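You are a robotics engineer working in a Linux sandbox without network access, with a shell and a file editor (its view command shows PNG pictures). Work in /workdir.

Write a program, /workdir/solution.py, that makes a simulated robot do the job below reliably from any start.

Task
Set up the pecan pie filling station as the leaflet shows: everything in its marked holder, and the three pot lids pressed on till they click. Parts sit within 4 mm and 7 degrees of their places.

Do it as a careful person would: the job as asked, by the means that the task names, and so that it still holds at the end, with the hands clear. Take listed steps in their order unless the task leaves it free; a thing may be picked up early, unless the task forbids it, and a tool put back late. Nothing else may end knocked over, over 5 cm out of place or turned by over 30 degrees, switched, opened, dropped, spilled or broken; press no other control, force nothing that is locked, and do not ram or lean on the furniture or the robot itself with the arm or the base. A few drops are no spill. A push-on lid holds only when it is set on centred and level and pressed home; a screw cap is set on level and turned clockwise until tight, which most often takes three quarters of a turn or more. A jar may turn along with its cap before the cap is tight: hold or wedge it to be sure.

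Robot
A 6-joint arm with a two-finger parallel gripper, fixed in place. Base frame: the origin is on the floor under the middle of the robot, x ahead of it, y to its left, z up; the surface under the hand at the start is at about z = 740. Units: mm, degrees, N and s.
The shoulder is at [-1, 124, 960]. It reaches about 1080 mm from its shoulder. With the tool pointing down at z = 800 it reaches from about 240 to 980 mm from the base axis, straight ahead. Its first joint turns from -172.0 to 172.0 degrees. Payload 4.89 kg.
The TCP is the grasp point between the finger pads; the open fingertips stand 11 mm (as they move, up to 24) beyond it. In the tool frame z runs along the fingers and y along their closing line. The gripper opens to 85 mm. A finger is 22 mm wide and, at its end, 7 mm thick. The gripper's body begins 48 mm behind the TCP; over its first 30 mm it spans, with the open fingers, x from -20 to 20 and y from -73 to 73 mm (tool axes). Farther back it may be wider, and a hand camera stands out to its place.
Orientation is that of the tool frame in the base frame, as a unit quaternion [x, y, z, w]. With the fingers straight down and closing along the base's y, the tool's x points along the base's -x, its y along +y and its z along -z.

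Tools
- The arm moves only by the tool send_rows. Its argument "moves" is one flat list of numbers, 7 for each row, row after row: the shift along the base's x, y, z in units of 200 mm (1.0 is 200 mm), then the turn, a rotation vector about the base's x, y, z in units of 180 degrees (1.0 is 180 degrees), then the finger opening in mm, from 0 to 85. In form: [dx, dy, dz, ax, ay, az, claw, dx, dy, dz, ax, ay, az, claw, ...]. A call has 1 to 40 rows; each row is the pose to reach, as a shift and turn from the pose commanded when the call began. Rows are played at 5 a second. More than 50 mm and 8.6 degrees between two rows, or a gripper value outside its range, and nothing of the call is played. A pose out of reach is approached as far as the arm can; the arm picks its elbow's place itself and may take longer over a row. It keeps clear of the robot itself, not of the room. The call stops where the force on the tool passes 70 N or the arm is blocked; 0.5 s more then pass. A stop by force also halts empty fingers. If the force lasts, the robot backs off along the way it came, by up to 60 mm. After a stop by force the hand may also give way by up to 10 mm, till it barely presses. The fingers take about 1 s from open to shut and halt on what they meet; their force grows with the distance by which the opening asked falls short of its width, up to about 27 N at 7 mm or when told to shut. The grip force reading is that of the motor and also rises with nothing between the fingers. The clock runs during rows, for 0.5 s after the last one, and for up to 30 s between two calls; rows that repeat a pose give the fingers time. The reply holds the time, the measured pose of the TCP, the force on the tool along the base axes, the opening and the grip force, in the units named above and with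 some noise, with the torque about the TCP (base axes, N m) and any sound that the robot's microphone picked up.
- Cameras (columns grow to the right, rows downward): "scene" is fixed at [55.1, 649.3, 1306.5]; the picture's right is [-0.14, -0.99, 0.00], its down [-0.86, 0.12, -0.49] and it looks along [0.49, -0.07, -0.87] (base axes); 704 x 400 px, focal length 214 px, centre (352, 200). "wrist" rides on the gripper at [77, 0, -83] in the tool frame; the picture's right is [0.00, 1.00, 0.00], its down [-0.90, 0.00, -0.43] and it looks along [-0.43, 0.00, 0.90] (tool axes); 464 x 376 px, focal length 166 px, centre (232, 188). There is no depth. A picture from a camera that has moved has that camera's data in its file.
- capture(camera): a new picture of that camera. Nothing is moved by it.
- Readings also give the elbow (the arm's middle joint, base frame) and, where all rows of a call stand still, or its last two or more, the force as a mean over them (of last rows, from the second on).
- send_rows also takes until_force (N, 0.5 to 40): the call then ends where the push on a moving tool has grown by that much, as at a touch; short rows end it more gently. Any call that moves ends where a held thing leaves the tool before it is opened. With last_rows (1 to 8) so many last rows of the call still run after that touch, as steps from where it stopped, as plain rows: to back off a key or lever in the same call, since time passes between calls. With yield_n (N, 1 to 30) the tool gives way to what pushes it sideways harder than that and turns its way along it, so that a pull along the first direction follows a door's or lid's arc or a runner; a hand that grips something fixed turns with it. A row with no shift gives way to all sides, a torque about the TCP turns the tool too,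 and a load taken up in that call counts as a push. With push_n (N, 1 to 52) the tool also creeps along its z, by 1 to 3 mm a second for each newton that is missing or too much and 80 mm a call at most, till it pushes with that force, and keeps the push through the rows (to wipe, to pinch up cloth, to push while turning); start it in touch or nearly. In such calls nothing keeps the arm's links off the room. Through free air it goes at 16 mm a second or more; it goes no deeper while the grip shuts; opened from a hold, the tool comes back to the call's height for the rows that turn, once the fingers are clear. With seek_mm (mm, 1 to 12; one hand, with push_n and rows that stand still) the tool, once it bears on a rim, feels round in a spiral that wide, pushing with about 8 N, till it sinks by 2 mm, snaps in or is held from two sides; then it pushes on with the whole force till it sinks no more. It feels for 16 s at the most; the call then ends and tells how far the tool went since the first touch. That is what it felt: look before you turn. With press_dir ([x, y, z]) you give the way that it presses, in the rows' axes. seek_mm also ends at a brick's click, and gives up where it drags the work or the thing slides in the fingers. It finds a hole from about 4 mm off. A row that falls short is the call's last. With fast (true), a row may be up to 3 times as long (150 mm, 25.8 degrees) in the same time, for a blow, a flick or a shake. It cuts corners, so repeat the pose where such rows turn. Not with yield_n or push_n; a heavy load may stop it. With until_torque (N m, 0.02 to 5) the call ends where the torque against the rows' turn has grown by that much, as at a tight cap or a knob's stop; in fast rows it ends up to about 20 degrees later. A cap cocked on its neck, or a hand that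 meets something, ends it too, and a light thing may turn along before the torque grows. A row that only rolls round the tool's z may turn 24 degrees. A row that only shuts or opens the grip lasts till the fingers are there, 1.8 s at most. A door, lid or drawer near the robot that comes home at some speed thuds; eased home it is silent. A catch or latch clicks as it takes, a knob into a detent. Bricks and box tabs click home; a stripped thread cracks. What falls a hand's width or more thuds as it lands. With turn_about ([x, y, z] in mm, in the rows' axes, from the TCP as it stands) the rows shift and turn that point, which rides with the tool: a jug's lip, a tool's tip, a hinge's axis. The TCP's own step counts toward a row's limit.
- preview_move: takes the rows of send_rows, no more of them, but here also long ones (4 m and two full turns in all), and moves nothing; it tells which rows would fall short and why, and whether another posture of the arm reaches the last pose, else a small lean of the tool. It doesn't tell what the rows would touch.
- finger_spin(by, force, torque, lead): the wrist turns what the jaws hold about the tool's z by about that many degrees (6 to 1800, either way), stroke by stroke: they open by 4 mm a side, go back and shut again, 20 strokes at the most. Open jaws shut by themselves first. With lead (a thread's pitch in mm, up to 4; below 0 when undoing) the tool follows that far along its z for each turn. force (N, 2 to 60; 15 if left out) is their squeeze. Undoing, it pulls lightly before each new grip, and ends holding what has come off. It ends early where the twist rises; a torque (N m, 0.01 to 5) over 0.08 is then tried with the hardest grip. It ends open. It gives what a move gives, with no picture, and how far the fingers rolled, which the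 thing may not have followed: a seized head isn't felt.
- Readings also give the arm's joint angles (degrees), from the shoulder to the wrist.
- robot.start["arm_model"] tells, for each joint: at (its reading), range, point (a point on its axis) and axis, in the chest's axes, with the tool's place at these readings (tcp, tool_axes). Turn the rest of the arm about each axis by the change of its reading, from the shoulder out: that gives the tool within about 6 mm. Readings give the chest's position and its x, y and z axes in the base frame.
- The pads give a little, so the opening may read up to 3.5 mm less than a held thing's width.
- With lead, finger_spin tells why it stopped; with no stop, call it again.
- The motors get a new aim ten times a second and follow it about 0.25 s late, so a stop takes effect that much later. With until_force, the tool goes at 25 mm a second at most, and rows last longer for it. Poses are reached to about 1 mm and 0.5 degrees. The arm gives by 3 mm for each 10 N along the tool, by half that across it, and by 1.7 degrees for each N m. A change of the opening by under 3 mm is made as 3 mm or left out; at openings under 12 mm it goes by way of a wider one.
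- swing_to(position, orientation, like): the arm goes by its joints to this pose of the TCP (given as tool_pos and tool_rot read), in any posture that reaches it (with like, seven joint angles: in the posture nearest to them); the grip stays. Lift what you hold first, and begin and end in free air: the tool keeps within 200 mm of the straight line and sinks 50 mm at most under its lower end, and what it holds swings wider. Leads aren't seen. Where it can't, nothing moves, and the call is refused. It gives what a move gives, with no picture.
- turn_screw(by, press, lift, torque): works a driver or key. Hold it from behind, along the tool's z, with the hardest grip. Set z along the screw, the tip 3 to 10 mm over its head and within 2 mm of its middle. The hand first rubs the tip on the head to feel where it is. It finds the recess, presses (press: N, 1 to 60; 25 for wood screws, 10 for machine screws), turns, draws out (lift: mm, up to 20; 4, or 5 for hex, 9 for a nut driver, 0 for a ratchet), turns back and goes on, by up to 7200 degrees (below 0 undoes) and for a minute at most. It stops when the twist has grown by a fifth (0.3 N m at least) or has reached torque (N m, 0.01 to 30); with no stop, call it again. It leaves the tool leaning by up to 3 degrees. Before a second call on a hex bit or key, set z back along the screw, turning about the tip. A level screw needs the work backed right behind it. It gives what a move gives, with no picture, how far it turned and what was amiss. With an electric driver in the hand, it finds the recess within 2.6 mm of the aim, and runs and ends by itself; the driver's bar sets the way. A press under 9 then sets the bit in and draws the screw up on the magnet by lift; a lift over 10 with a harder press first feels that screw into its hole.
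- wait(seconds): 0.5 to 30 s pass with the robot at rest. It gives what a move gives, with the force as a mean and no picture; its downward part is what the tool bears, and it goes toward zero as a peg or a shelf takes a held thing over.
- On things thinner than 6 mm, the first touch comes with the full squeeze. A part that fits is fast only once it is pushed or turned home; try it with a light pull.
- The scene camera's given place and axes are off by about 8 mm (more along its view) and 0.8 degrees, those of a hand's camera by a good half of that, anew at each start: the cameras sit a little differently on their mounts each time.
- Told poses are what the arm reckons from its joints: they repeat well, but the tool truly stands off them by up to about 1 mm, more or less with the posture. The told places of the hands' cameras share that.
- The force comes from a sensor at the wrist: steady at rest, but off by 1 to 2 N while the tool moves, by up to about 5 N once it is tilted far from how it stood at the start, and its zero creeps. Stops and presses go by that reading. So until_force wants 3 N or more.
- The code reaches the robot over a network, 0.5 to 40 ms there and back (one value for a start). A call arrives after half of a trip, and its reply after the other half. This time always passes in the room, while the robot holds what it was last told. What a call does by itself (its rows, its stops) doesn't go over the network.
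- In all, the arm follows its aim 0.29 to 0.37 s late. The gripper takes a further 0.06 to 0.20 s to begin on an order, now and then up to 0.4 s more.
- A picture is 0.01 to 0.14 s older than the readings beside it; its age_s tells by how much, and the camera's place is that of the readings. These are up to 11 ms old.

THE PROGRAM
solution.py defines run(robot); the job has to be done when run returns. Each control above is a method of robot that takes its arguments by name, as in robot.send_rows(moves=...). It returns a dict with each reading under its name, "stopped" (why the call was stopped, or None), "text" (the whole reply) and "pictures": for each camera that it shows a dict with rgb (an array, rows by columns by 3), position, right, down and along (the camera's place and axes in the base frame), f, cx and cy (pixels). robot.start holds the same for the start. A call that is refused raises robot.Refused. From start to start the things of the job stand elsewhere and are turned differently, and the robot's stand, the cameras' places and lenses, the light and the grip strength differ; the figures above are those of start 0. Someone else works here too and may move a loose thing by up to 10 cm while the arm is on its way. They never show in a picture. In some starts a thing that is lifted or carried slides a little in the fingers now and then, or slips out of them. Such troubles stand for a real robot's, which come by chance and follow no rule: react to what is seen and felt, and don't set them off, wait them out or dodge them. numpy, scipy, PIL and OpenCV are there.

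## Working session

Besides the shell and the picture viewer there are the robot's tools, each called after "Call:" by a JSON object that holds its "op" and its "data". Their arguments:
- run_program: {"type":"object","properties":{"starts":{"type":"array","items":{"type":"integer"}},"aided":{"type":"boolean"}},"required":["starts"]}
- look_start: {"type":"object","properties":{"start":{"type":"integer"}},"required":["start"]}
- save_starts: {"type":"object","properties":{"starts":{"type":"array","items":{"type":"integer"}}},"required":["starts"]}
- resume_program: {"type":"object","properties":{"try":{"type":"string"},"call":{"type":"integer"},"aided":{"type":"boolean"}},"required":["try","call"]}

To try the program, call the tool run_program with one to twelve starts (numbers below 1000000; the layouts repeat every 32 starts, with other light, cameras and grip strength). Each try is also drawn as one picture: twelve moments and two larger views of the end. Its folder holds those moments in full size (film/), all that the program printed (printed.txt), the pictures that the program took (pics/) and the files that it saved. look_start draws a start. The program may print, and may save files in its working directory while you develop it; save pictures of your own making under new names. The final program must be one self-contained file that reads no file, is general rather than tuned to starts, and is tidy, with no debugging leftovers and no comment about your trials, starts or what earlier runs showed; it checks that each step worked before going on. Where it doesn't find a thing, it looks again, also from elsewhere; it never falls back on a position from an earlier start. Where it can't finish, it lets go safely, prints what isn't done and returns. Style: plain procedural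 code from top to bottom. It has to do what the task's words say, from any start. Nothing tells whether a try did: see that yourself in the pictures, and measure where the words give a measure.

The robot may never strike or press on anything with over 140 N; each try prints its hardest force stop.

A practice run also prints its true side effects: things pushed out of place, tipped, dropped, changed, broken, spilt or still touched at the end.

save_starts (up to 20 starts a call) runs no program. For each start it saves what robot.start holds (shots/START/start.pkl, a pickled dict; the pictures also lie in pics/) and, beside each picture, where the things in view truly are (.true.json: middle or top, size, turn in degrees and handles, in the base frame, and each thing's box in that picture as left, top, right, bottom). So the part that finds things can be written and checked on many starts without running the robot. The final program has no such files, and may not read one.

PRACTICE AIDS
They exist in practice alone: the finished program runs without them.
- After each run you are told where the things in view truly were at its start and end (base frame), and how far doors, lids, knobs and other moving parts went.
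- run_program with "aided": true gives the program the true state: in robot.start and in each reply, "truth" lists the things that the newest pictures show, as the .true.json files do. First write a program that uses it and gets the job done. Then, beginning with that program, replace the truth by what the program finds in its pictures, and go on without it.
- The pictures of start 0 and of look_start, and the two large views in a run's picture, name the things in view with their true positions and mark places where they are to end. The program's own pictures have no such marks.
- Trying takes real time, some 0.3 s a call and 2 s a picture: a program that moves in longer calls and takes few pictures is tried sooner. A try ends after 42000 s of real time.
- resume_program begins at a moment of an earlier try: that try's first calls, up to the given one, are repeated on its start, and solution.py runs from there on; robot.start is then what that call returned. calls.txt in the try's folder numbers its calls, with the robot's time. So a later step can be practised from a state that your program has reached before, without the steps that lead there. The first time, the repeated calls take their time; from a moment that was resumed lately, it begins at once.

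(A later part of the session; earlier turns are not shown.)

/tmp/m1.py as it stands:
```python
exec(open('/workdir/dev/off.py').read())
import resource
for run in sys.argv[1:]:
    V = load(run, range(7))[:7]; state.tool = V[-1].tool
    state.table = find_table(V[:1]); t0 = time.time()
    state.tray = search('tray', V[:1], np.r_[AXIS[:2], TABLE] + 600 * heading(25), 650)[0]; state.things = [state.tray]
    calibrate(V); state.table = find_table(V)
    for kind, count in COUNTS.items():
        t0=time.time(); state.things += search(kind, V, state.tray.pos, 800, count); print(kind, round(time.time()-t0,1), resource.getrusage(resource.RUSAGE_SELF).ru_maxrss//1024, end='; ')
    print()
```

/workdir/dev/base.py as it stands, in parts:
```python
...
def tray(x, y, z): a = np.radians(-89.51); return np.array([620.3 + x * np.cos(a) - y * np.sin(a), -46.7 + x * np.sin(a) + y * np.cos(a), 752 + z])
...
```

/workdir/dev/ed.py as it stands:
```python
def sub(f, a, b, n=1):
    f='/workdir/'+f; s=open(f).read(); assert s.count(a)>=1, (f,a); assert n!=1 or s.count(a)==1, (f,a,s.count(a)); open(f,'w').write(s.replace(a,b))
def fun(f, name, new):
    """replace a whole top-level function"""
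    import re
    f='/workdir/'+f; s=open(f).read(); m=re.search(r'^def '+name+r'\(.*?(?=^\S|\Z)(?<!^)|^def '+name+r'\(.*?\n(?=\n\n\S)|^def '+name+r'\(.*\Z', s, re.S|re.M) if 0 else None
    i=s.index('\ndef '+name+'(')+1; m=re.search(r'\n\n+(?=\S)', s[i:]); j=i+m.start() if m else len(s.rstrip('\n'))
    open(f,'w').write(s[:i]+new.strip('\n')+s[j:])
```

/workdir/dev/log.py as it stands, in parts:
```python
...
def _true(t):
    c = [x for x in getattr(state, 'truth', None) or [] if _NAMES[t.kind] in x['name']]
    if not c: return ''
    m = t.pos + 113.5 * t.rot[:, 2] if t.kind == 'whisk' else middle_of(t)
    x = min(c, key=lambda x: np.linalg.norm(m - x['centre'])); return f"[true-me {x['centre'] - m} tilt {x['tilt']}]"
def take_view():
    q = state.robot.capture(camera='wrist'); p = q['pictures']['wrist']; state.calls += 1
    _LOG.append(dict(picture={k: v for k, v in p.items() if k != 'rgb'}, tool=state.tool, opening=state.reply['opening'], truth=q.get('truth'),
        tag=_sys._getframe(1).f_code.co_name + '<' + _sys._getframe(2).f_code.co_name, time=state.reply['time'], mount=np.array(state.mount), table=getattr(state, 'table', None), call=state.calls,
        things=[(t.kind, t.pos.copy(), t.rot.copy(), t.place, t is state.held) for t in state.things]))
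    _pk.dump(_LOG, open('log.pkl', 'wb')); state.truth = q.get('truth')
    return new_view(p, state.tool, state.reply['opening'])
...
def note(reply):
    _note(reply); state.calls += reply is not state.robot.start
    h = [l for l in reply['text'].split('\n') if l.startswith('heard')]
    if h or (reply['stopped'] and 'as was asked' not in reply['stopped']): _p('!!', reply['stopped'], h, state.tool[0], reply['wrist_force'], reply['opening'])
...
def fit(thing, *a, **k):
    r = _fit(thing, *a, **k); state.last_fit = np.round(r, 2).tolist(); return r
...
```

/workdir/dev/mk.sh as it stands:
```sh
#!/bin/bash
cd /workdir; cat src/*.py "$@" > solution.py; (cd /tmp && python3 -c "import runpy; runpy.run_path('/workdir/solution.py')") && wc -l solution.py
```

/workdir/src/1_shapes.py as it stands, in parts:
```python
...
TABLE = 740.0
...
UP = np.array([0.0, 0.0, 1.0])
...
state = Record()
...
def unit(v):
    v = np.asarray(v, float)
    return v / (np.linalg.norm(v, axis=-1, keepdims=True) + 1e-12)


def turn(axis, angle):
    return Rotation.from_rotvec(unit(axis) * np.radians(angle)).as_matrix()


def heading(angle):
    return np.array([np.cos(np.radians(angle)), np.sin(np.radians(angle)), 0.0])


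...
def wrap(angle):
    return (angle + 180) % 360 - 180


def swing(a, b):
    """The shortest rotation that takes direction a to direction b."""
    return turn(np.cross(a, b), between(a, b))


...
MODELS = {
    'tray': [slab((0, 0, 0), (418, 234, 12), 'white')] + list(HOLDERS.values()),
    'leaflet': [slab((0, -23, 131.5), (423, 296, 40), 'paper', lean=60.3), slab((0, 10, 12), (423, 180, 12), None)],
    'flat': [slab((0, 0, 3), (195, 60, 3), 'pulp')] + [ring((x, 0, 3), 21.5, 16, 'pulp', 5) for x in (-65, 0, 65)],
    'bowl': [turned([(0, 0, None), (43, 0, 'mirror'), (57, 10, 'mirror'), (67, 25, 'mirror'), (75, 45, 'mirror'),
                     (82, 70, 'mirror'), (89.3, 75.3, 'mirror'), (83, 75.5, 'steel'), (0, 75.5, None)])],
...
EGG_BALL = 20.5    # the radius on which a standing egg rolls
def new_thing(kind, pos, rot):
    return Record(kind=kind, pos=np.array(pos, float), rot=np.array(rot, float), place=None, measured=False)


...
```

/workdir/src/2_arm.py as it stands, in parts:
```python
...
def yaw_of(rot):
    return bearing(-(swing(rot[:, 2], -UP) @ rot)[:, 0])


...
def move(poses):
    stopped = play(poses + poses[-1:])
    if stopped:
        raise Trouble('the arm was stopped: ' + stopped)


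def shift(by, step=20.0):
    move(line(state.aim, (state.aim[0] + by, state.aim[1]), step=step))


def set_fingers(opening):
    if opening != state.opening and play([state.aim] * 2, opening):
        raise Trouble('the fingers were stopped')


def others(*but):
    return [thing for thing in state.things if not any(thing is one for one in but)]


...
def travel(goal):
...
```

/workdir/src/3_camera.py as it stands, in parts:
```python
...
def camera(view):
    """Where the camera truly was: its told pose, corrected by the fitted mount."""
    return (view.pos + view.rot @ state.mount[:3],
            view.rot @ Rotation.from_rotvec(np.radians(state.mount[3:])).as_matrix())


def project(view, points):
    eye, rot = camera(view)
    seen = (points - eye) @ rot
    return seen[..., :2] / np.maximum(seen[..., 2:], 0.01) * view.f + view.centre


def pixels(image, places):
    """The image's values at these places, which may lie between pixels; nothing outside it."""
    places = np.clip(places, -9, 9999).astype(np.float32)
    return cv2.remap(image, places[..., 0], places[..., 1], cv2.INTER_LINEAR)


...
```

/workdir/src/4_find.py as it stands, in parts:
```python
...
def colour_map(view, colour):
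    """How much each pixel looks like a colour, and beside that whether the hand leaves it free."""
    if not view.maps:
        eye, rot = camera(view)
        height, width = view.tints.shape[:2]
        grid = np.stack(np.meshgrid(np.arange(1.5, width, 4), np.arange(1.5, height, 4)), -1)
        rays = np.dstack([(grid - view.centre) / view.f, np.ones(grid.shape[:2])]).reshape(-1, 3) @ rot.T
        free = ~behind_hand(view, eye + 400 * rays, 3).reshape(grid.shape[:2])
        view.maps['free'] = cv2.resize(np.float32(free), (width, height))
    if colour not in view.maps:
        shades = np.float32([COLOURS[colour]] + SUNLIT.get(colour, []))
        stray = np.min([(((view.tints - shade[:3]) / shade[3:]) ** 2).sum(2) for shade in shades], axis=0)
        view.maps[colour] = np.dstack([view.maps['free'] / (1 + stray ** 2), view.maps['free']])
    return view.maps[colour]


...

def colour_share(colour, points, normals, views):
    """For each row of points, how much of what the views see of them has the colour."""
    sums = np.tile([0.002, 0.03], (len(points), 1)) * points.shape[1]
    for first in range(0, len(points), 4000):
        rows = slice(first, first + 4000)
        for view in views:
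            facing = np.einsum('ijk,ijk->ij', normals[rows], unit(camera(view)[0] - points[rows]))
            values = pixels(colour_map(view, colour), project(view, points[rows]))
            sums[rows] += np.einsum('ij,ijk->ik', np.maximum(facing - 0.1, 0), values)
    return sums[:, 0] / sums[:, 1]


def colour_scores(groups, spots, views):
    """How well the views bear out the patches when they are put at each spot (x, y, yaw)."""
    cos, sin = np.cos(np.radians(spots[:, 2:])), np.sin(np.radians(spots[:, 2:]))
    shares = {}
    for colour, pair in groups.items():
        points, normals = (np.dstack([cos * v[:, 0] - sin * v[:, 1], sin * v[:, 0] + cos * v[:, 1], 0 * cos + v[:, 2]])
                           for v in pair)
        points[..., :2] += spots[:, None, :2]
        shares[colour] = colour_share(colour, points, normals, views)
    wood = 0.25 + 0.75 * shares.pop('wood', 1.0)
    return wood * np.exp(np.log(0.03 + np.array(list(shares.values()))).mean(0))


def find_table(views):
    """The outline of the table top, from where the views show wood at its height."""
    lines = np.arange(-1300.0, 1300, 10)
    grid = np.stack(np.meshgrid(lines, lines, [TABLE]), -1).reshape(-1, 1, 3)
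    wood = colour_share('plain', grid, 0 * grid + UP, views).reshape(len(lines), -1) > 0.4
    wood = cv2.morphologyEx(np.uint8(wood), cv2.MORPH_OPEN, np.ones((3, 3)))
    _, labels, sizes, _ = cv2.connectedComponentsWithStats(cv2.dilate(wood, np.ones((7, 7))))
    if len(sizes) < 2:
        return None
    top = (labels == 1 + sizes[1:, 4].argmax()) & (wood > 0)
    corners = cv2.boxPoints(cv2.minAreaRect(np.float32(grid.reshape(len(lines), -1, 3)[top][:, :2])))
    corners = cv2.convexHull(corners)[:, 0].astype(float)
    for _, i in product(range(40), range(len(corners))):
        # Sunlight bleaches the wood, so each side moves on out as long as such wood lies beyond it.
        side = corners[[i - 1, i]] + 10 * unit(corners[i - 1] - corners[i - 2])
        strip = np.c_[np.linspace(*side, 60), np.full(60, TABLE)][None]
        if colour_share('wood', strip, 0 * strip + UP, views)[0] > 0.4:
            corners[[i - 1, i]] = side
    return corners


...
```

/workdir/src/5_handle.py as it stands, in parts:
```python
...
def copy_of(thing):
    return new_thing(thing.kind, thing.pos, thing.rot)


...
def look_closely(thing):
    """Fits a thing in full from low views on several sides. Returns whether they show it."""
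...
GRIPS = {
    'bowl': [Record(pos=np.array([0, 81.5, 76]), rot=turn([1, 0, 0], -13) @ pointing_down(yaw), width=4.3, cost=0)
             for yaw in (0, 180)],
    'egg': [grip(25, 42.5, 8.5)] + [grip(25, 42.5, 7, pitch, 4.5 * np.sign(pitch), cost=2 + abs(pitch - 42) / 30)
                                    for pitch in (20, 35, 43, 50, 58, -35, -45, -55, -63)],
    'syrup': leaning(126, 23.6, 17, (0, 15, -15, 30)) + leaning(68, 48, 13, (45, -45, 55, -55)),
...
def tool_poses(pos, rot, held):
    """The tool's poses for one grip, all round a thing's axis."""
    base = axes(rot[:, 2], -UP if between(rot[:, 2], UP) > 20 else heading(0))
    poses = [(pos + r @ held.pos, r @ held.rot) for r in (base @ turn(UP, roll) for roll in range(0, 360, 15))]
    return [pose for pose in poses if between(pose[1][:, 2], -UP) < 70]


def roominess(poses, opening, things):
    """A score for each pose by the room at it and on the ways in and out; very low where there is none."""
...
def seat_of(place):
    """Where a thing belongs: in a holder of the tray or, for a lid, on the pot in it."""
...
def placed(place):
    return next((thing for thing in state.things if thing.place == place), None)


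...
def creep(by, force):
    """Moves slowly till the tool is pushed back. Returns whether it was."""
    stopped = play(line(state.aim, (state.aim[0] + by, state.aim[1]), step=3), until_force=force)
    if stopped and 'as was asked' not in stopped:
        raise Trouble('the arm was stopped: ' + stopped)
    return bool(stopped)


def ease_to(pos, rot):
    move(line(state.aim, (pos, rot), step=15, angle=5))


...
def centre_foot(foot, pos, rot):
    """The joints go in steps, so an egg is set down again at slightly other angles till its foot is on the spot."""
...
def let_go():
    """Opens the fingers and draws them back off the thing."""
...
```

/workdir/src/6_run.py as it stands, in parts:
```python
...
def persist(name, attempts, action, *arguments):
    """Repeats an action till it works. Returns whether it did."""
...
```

```bash
cd /workdir && cat > /tmp/e.py <<'E'
exec(open('/workdir/dev/ed.py').read())
sub('src/4_find.py', "view.maps[colour] = np.dstack([view.maps['free'] / (1 + stray ** 2), view.maps['free']])",
    "view.maps[colour] = np.uint8(255 * np.dstack([view.maps['free'] / (1 + stray ** 2), view.maps['free']]))")
fun('src/4_find.py', 'colour_share', '''
def colour_share(colour, points, normals, views):
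    """For each row of points, how much of what the views see of them has the colour."""
    sums = np.tile([0.002, 0.03], (len(points), 1)) * points.shape[1]
    for view in views:
        facing = np.einsum('ijk,ijk->ij', normals, unit(camera(view)[0] - points))
        values = pixels(colour_map(view, colour), project(view, points))
        sums += np.einsum('ij,ijk->ik', np.maximum(facing - 0.1, 0) / 255, values)
    return sums[:, 0] / sums[:, 1]
''')
sub('src/4_find.py', """    cos, sin = np.cos(np.radians(spots[:, 2:]))""", """    if not 0 < len(spots) <= 2000:
        return np.r_[[], *(colour_scores(groups, spots[i:i + 2000], views) for i in range(0, len(spots), 2000))]
    cos, sin = np.cos(np.radians(spots[:, 2:]))""")
sub('src/4_find.py', """    grid = np.stack(np.meshgrid(lines, lines, [TABLE]), -1).reshape(-1, 1, 3)
    wood = colour_share('plain', grid, 0 * grid + UP, views).reshape(len(lines), -1) > 0.4
""", """    grid = np.stack(np.meshgrid(lines, lines, [TABLE]), -1)
    wood = np.array([colour_share('plain', row, 0 * row + UP, views) for row in grid]) > 0.4
""")
sub('src/4_find.py', "np.float32(grid.reshape(len(lines), -1, 3)[top][:, :2])", "np.float32(grid[top][:, 0, :2])")
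sub('src/4_find.py', "return np.r_[[], *(colour_scores(groups, spots[i:i + 2000], views) for i in range(0, len(spots), 2000))]",
  "return np.hstack([[]] + [colour_scores(groups, spots[i:i + 2000], views) for i in range(0, len(spots), 2000)])")
E
python3 /tmp/e.py; python3 /tmp/m1.py runs/024_start47
cat > dev/exp_egg.py <<'E'

def run(robot):
    state.robot, state.hands, state.things, state.held, state.lost = robot, {}, [], None, None
    state.mount, state.wood, state.opening, state.clicks = np.zeros(6), np.array([5.1, 0.2, -0.33]), 85, 0
    state.tray = None; note(robot.start); state.aim = state.tool
    persist('looking round', 3, take_stock)
    place = 'egg 2'
    for _ in range(4):
        if placed(place) is None: persist(place, 1, try_step, 'egg', place)
    thing, seat = placed(place), seat_of(place)
    R = []; yaw0 = None
    def cup_shift(view):
        mark = new_thing('cup', seat.pos - state.tray.rot @ MODELS['cup'][0].at, state.tray.rot); k = mark.pos
        q = fit(mark, [view], [1, 1, 0.01, 0, 0, 0], (3, 2, 1.5), itself=state.tray); return mark.pos - k, q
    def tray_shift(view):
        t = copy_of(state.tray); q = fit(t, [view], [.5, .5, .3, 0, 0, 0], (4, 2.5, 1.5), itself=state.tray); return t.pos - state.tray.pos, q
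    for n in range(32):
        variant = n % 4; sgn = (-1) ** (n // 4)
        rec = dict(n=n, variant=variant, sgn=sgn, seat=seat.pos, pre=(thing.pos.copy(), thing.rot.copy()))
        thing.pos[2] = seat.pos[2] + EGG_BALL * (1 - thing.rot[2, 2])
        held = GRIPS['egg'][0]
        poses = tool_poses(thing.pos, thing.rot, held); sc = roominess(poses, 57.5, others(thing))
        if yaw0 is None: yaw0 = yaw_of(poses[sc.argmax()][1])
        want = yaw0 + 90 * (n >= 16)
        pos, rot = poses[np.argmax([-abs(wrap(yaw_of(r) - want)) - 500 * (s < -99) for (p, r), s in zip(poses, sc)])]
        back = 53
        travel((pos - back * rot[:, 2], rot)); set_fingers(57.5)
        v = take_view(); t = copy_of(thing); fit(t, [v], [2, 2, 0, 0, 0, 0], (4, 2.5, 1.5), itself=thing)
        rec.update(a_egg=t.pos - thing.pos, a_cup=cup_shift(v), a_tray=tray_shift(v))
        ease_to(pos, rot); rec['at'] = state.tool
        set_fingers(37.5); pos, rot = state.tool; rec['grip'] = state.tool; rec['gripF'] = state.reply['wrist_force']; rec['w'] = state.reply['opening']
        bf = (thing.pos - pos) @ rot; rec['dy'] = bf[1]; bf[1] = 0
        state.held, state.in_hand, state.width = thing, (bf, rot.T @ thing.rot), state.reply['opening']; thing.place = None
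        shift(UP * 6, 3)
        side = unit(state.tool[1][:, 1] * [1, 1, 0]) * sgn
        lean = [2.5, 2.5, 4.5, 0.01][variant]
        axis = turn(np.cross(UP, side), lean) @ UP
        foot = seat.pos + 0.2 * side * (variant < 3)
        righting = swing(thing.rot[:, 2], axis)
        pos, rot = foot + righting @ (state.tool[0] - thing.pos), righting @ state.tool[1]
        ease_to(pos + UP * 5, rot)
        v = take_view(); t = copy_of(thing); fit(t, [v], [2, 0, 2, .5, .5, .5], (5, 3, 2.5, 2), state.tool[1], state.tool[0] + 12 * state.tool[1][:, 2], itself=thing)
        rec.update(h_egg=t.pos - thing.pos, h_cup=cup_shift(v), h_tray=tray_shift(v), tries=[])
        if variant == 0:
            creep(-UP * 15, 3.5); above = state.tool[0][2] - pos[2]
            centre_foot(foot + UP * above, pos + UP * above, rot)
        else:
            for k in range(12):
                nudge = turn(heading(100 * k) + UP, 0.5 * (k > 0))
                move([(foot + nudge @ (pos - foot) + 0.9 * UP, nudge @ rot)])
                e = thing.pos - foot; rec['tries'].append(e)
                if np.hypot(*e[:2]) < 0.2 + 0.03 * k and e[2] > 0.4: break
        rec.update(rel=(thing.pos.copy(), thing.rot.copy()), tool=state.tool, relF=state.reply['wrist_force'])
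        let_go(); thing.place = place
        ok = look_closely(thing)
        rec.update(post=(thing.pos.copy(), thing.rot.copy()), truth=_true(thing), ok=ok)
        R.append(rec); _pk.dump(R, open('exp.pkl', 'wb'))
E
dev/mk.sh dev/log.py dev/exp_egg.py
```

```text
leaflet 1.3 160; bowl 0.9 162; lid 0.4 166; chocolate 0.3 168; pecans 0.3 173; sugar 0.2 178; syrup 0.8 194; bourbon 0.7 198; whisk 3.9 204; flat 4.2 211; egg 6.0 215; 
1561 solution.py
```

Call:
{"op": "run_program", "data": {"starts": [56,66,47,51,74,76], "aided": true}}

```text
start 56: the program ran to its end; ended at 1336 s after 939 calls; force stops 0; side effects: none; picture: runs/025_start56/film.png
truly, at the start (base frame, mm): filling station tray middle [602.0, 18.0, 763.0], turned -98.0 degrees; small mixing bowl middle [637.0, 415.0, 778.0], turned -44.0 degrees; brown egg middle [474.0, 434.0, 772.0], turned -163.0 degrees; brown egg middle [379.0, 578.0, 759.0], turned -140.0 degrees; brown egg middle [397.0, 287.0, 759.0], turned 12.0 degrees; sugar pot middle [515.0, -261.0, 782.0], turned 88.0 degrees; pecan pot middle [607.0, -265.0, 782.0], turned -72.0 degrees; chocolate chip pot middle [563.0, -443.0, 782.0], turned 3.0 degrees; corn syrup bottle middle [395.0, -431.0, 807.0], turned 58.0 degrees; bourbon bottle middle [408.0, -145.0, 796.0], turned 122.0 degrees; short whisk middle [384.0, 117.0, 759.0], turned -91.0 degrees; pot lid middle [429.0, -325.0, 747.0], turned -115.0 degrees; pot lid middle [817.0, -180.0, 747.0], turned -152.0 degrees; pot lid middle [827.0, -318.0, 747.0], turned -156.0 degrees
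truly, at the end (base frame, mm): filling station tray middle [602.0, 18.0, 763.0], turned -98.0 degrees; small mixing bowl middle [637.0, 415.0, 778.0], turned -44.0 degrees; brown egg middle [474.0, 434.0, 772.0], turned -163.0 degrees; brown egg middle [507.0, -65.0, 779.0], turned 171.0 degrees; brown egg middle [397.0, 287.0, 759.0], turned 12.0 degrees; pecan pot middle [607.0, -265.0, 782.0], turned -72.0 degrees; chocolate chip pot middle [563.0, -443.0, 782.0], turned 3.0 degrees; corn syrup bottle middle [395.0, -431.0, 807.0], turned 58.0 degrees; bourbon bottle middle [408.0, -145.0, 796.0], turned 122.0 degrees; short whisk middle [384.0, 117.0, 759.0], turned -91.0 degrees; pot lid middle [429.0, -325.0, 747.0], turned -115.0 degrees; pot lid middle [817.0, -180.0, 747.0], turned -152.0 degrees; pot lid middle [827.0, -318.0, 747.0], turned -156.0 degrees; leaflet middle [898.0, 125.0, 873.0], turned -90.0 degrees; egg flat middle [445.0, 400.0, 749.0], turned -90.0 degrees

start 66: the program ran to its end; ended at 1287 s after 1029 calls; force stops 0; side effects: none; picture: runs/025_start66/film.png
truly, at the start (base frame, mm): filling station tray middle [378.0, 419.0, 763.0], turned -44.0 degrees; small mixing bowl middle [179.0, 731.0, 778.0], turned 162.0 degrees; brown egg middle [-93.0, 547.0, 759.0], turned 39.0 degrees; brown egg middle [154.0, 402.0, 760.0], turned 87.0 degrees; brown egg middle [-11.0, 613.0, 761.0], turned -13.0 degrees; sugar pot middle [522.0, 180.0, 782.0], turned -33.0 degrees; pecan pot middle [605.0, 135.0, 782.0], turned -137.0 degrees; chocolate chip pot middle [693.0, 220.0, 782.0], turned 92.0 degrees; corn syrup bottle middle [445.0, 51.0, 807.0], turned 49.0 degrees; bourbon bottle middle [683.0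, 111.0, 796.0], turned 30.0 degrees; short whisk middle [237.0, 269.0, 759.0], turned -52.0 degrees; pot lid middle [707.0, 4.0, 747.0], turned -166.0 degrees; pot lid middle [385.0, 120.0, 747.0], turned 129.0 degrees; pot lid middle [567.0, 39.0, 747.0], turned -63.0 degrees; leaflet middle [584.0, 585.0, 873.0], turned -48.0 degrees
truly, at the end (base frame, mm): filling station tray middle [378.0, 419.0, 763.0], turned -44.0 degrees; small mixing bowl middle [179.0, 731.0, 778.0], turned 162.0 degrees; brown egg middle [-93.0, 547.0, 759.0], turned 39.0 degrees; brown egg middle [393.0, 298.0, 779.0], turned 110.0 degrees; brown egg middle [-11.0, 613.0, 761.0], turned -13.0 degrees; sugar pot middle [522.0, 180.0, 782.0], turned -33.0 degrees; pecan pot middle [605.0, 135.0, 782.0], turned -137.0 degrees; chocolate chip pot middle [693.0, 220.0, 782.0], turned 92.0 degrees; corn syrup bottle middle [445.0, 51.0, 807.0], turned 49.0 degrees; bourbon bottle middle [683.0, 111.0, 796.0], turned 30.0 degrees; short whisk middle [237.0, 269.0, 759.0], turned -52.0 degrees; pot lid middle [707.0, 4.0, 747.0], turned -166.0 degrees; pot lid middle [567.0, 39.0, 747.0], turned -63.0 degrees; leaflet middle [584.0, 585.0, 873.0], turned -48.0 degrees; egg flat middle [30.0, 518.0, 749.0], turned -41.0 degrees

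start 47: the program ran to its end; ended at 1264 s after 960 calls; force stops 0; side effects: none; picture: runs/025_start47/film.png
truly, at the start (base frame, mm): filling station tray middle [521.0, 504.0, 763.0], turned 135.0 degrees; small mixing bowl middle [311.0, 780.0, 778.0], turned 141.0 degrees; brown egg middle [386.0, 406.0, 759.0], turned 44.0 degrees; brown egg middle [5.0, 699.0, 759.0], turned -114.0 degrees; brown egg middle [169.0, 673.0, 759.0], turned -61.0 degrees; sugar pot middle [917.0, 42.0, 782.0], turned 131.0 degrees; pecan pot middle [557.0, 163.0, 782.0], turned 73.0 degrees; chocolate chip pot middle [951.0, 336.0, 782.0], turned 71.0 degrees; corn syrup bottle middle [797.0, 336.0, 807.0], turned -16.0 degrees; bourbon bottle middle [644.0, 218.0, 796.0], turned 154.0 degrees; short whisk middle [433.0, 282.0, 759.0], turned -34.0 degrees; pot lid middle [796.0, -74.0, 747.0], turned -36.0 degrees; pot lid middle [767.0, 183.0, 747.0], turned 158.0 degrees; pot lid middle [795.0, 86.0, 747.0], turned 135.0 degrees
truly, at the end (base frame, mm): filling station tray middle [521.0, 504.0, 763.0], turned 135.0 degrees; small mixing bowl middle [389.0, 821.0, 778.0], turned 140.0 degrees; brown egg middle [386.0, 406.0, 759.0], turned 44.0 degrees; brown egg middle [510.0, 625.0, 779.0], turned -109.0 degrees; brown egg middle [169.0, 673.0, 759.0], turned -61.0 degrees; sugar pot middle [917.0, 42.0, 782.0], turned 131.0 degrees; pecan pot middle [557.0, 163.0, 782.0], turned 73.0 degrees; chocolate chip pot middle [951.0, 336.0, 782.0], turned 71.0 degrees; corn syrup bottle middle [797.0, 336.0, 807.0], turned -16.0 degrees; short whisk middle [433.0, 282.0, 759.0], turned -34.0 degrees; pot lid middle [796.0, -74.0, 747.0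], turned -36.0 degrees; pot lid middle [767.0, 183.0, 747.0], turned 158.0 degrees; pot lid middle [795.0, 86.0, 747.0], turned 135.0 degrees; leaflet middle [736.0, 687.0, 873.0], turned -44.0 degrees; egg flat middle [171.0, 596.0, 749.0], turned -44.0 degrees

start 51: the program ran to its end; ended at 1169 s after 950 calls; force stops 0; side effects: none; picture: runs/025_start51/film.png
truly, at the start (base frame, mm): filling station tray middle [478.0, 456.0, 763.0], turned 142.0 degrees; small mixing bowl middle [247.0, 763.0, 778.0], turned 153.0 degrees; brown egg middle [95.0, 729.0, 760.0], turned -20.0 degrees; brown egg middle [92.0, 545.0, 759.0], turned -144.0 degrees; brown egg middle [232.0, 465.0, 759.0], turned 81.0 degrees; sugar pot middle [876.0, 311.0, 782.0], turned -88.0 degrees; pecan pot middle [752.0, 192.0, 782.0], turned -101.0 degrees; chocolate chip pot middle [717.0, -83.0, 782.0], turned -79.0 degrees; corn syrup bottle middle [704.0, 259.0, 807.0], turned -138.0 degrees; bourbon bottle middle [649.0, 85.0, 796.0], turned -92.0 degrees; short whisk middle [339.0, 309.0, 759.0], turned -48.0 degrees; pot lid middle [614.0, 166.0, 747.0], turned 168.0 degrees; pot lid middle [750.0, 19.0, 747.0], turned 64.0 degrees; pot lid middle [619.0, 2.0, 747.0], turned 85.0 degrees; leaflet middle [701.0, 645.0, 873.0], turned -41.0 degrees
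truly, at the end (base frame, mm): filling station tray middle [478.0, 456.0, 763.0], turned 142.0 degrees; small mixing bowl middle [247.0, 763.0, 778.0], turned 153.0 degrees; brown egg middle [95.0, 729.0, 760.0], turned -20.0 degrees; brown egg middle [452.0, 580.0, 779.0], turned -109.0 degrees; brown egg middle [232.0, 465.0, 759.0], turned 81.0 degrees; sugar pot middle [876.0, 311.0, 782.0], turned -88.0 degrees; pecan pot middle [752.0, 192.0, 782.0], turned -101.0 degrees; chocolate chip pot middle [717.0, -83.0, 782.0], turned -79.0 degrees; corn syrup bottle middle [704.0, 259.0, 807.0], turned -138.0 degrees; bourbon bottle middle [649.0, 85.0, 796.0], turned -92.0 degrees; short whisk middle [339.0, 309.0, 759.0], turned -48.0 degrees; pot lid middle [614.0, 166.0, 747.0], turned 168.0 degrees; pot lid middle [750.0, 19.0, 747.0], turned 64.0 degrees; pot lid middle [619.0, 2.0, 747.0], turned 85.0 degrees; leaflet middle [701.0, 645.0, 873.0], turned -41.0 degrees; egg flat middle [119.0, 635.0, 749.0], turned -45.0 degrees

start 74: the program ran to its end; ended at 1296 s after 975 calls; force stops 0; side effects: none; picture: runs/025_start74/film.png
truly, at the start (base frame, mm): filling station tray middle [446.0, 386.0, 763.0], turned -49.0 degrees; small mixing bowl middle [277.0, 784.0, 778.0], turned 41.0 degrees; brown egg middle [164.0, 633.0, 759.0], turned 47.0 degrees; brown egg middle [-23.0, 752.0, 759.0], turned -81.0 degrees; brown egg middle [219.0, 427.0, 760.0], turned 93.0 degrees; sugar pot middle [552.0, 30.0, 782.0], turned -46.0 degrees; pecan pot middle [755.0, -25.0, 782.0], turned 129.0 degrees; chocolate chip pot middle [865.0, 56.0, 782.0], turned 14.0 degrees; corn syrup bottle middle [810.0, 206.0, 807.0],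 turned -166.0 degrees; bourbon bottle middle [743.0, 277.0, 796.0], turned -75.0 degrees; short whisk middle [284.0, 273.0, 759.0], turned -40.0 degrees; pot lid middle [656.0, 214.0, 747.0], turned 116.0 degrees; pot lid middle [682.0, 70.0, 747.0], turned -171.0 degrees; pot lid middle [701.0, -107.0, 747.0], turned -86.0 degrees; egg flat middle [103.0, 527.0, 749.0], turned -45.0 degrees; leaflet middle [607.0, 581.0, 873.0], turned -47.0 degrees
truly, at the end (base frame, mm): filling station tray middle [447.0, 386.0, 763.0], turned -49.0 degrees; small mixing bowl middle [277.0, 784.0, 778.0], turned 41.0 degrees; brown egg middle [164.0, 633.0, 759.0], turned 47.0 degrees; brown egg middle [447.0, 260.0, 779.0], turned -121.0 degrees; brown egg middle [219.0, 427.0, 760.0], turned 93.0 degrees; sugar pot middle [552.0, 30.0, 782.0], turned -46.0 degrees; pecan pot middle [755.0, -25.0, 782.0], turned 129.0 degrees; chocolate chip pot middle [865.0, 56.0, 782.0], turned 14.0 degrees; corn syrup bottle middle [810.0, 206.0, 807.0], turned -166.0 degrees; bourbon bottle middle [743.0, 277.0, 796.0], turned -75.0 degrees; short whisk middle [284.0, 273.0, 759.0], turned -40.0 degrees; pot lid middle [656.0, 214.0, 747.0], turned 116.0 degrees; pot lid middle [682.0, 70.0, 747.0], turned -171.0 degrees; pot lid middle [701.0, -107.0, 747.0], turned -86.0 degrees; leaflet middle [607.0, 581.0, 873.0], turned -47.0 degrees; egg flat middle [103.0, 527.0, 749.0], turned -45.0 degrees

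start 76: the program ran to its end; ended at 1279 s after 948 calls; force stops 0; side effects: none; picture: runs/025_start76/film.png
truly, at the start (base frame, mm): filling station tray middle [513.0, 496.0, 763.0], turned -45.0 degrees; small mixing bowl middle [397.0, 849.0, 778.0], turned -132.0 degrees; brown egg middle [242.0, 861.0, 759.0], turned 97.0 degrees; brown egg middle [243.0, 438.0, 759.0], turned -48.0 degrees; brown egg middle [270.0, 674.0, 760.0], turned -70.0 degrees; sugar pot middle [805.0, 361.0, 782.0], turned 96.0 degrees; pecan pot middle [529.0, 166.0, 782.0], turned 33.0 degrees; chocolate chip pot middle [806.0, 37.0, 782.0], turned 86.0 degrees; corn syrup bottle middle [628.0, 187.0, 807.0], turned 152.0 degrees; bourbon bottle middle [818.0, 241.0, 796.0], turned 13.0 degrees; short whisk middle [398.0, 338.0, 759.0], turned -41.0 degrees; pot lid middle [687.0, 263.0, 747.0], turned 97.0 degrees; pot lid middle [733.0, 148.0, 747.0], turned 176.0 degrees; pot lid middle [731.0, -29.0, 747.0], turned -44.0 degrees; leaflet middle [780.0, 651.0, 873.0], turned -38.0 degrees
truly, at the end (base frame, mm): filling station tray middle [513.0, 496.0, 763.0], turned -45.0 degrees; small mixing bowl middle [397.0, 849.0, 778.0], turned -132.0 degrees; brown egg middle [242.0, 861.0, 759.0], turned 97.0 degrees; brown egg middle [243.0, 438.0, 759.0], turned -48.0 degrees; brown egg middle [522.0, 374.0, 779.0], turned -116.0 degrees; sugar pot middle [805.0, 361.0, 782.0], turned 96.0 degrees; pecan pot middle [529.0, 166.0, 782.0], turned 33.0 degrees; corn syrup bottle middle [628.0, 187.0, 807.0], turned 152.0 degrees; bourbon bottle middle [818.0, 241.0, 796.0], turned 13.0 degrees; short whisk middle [398.0, 338.0, 759.0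], turned -41.0 degrees; pot lid middle [731.0, -29.0, 747.0], turned -44.0 degrees; leaflet middle [780.0, 651.0, 873.0], turned -38.0 degrees; egg flat middle [138.0, 633.0, 749.0], turned -45.0 degrees
```

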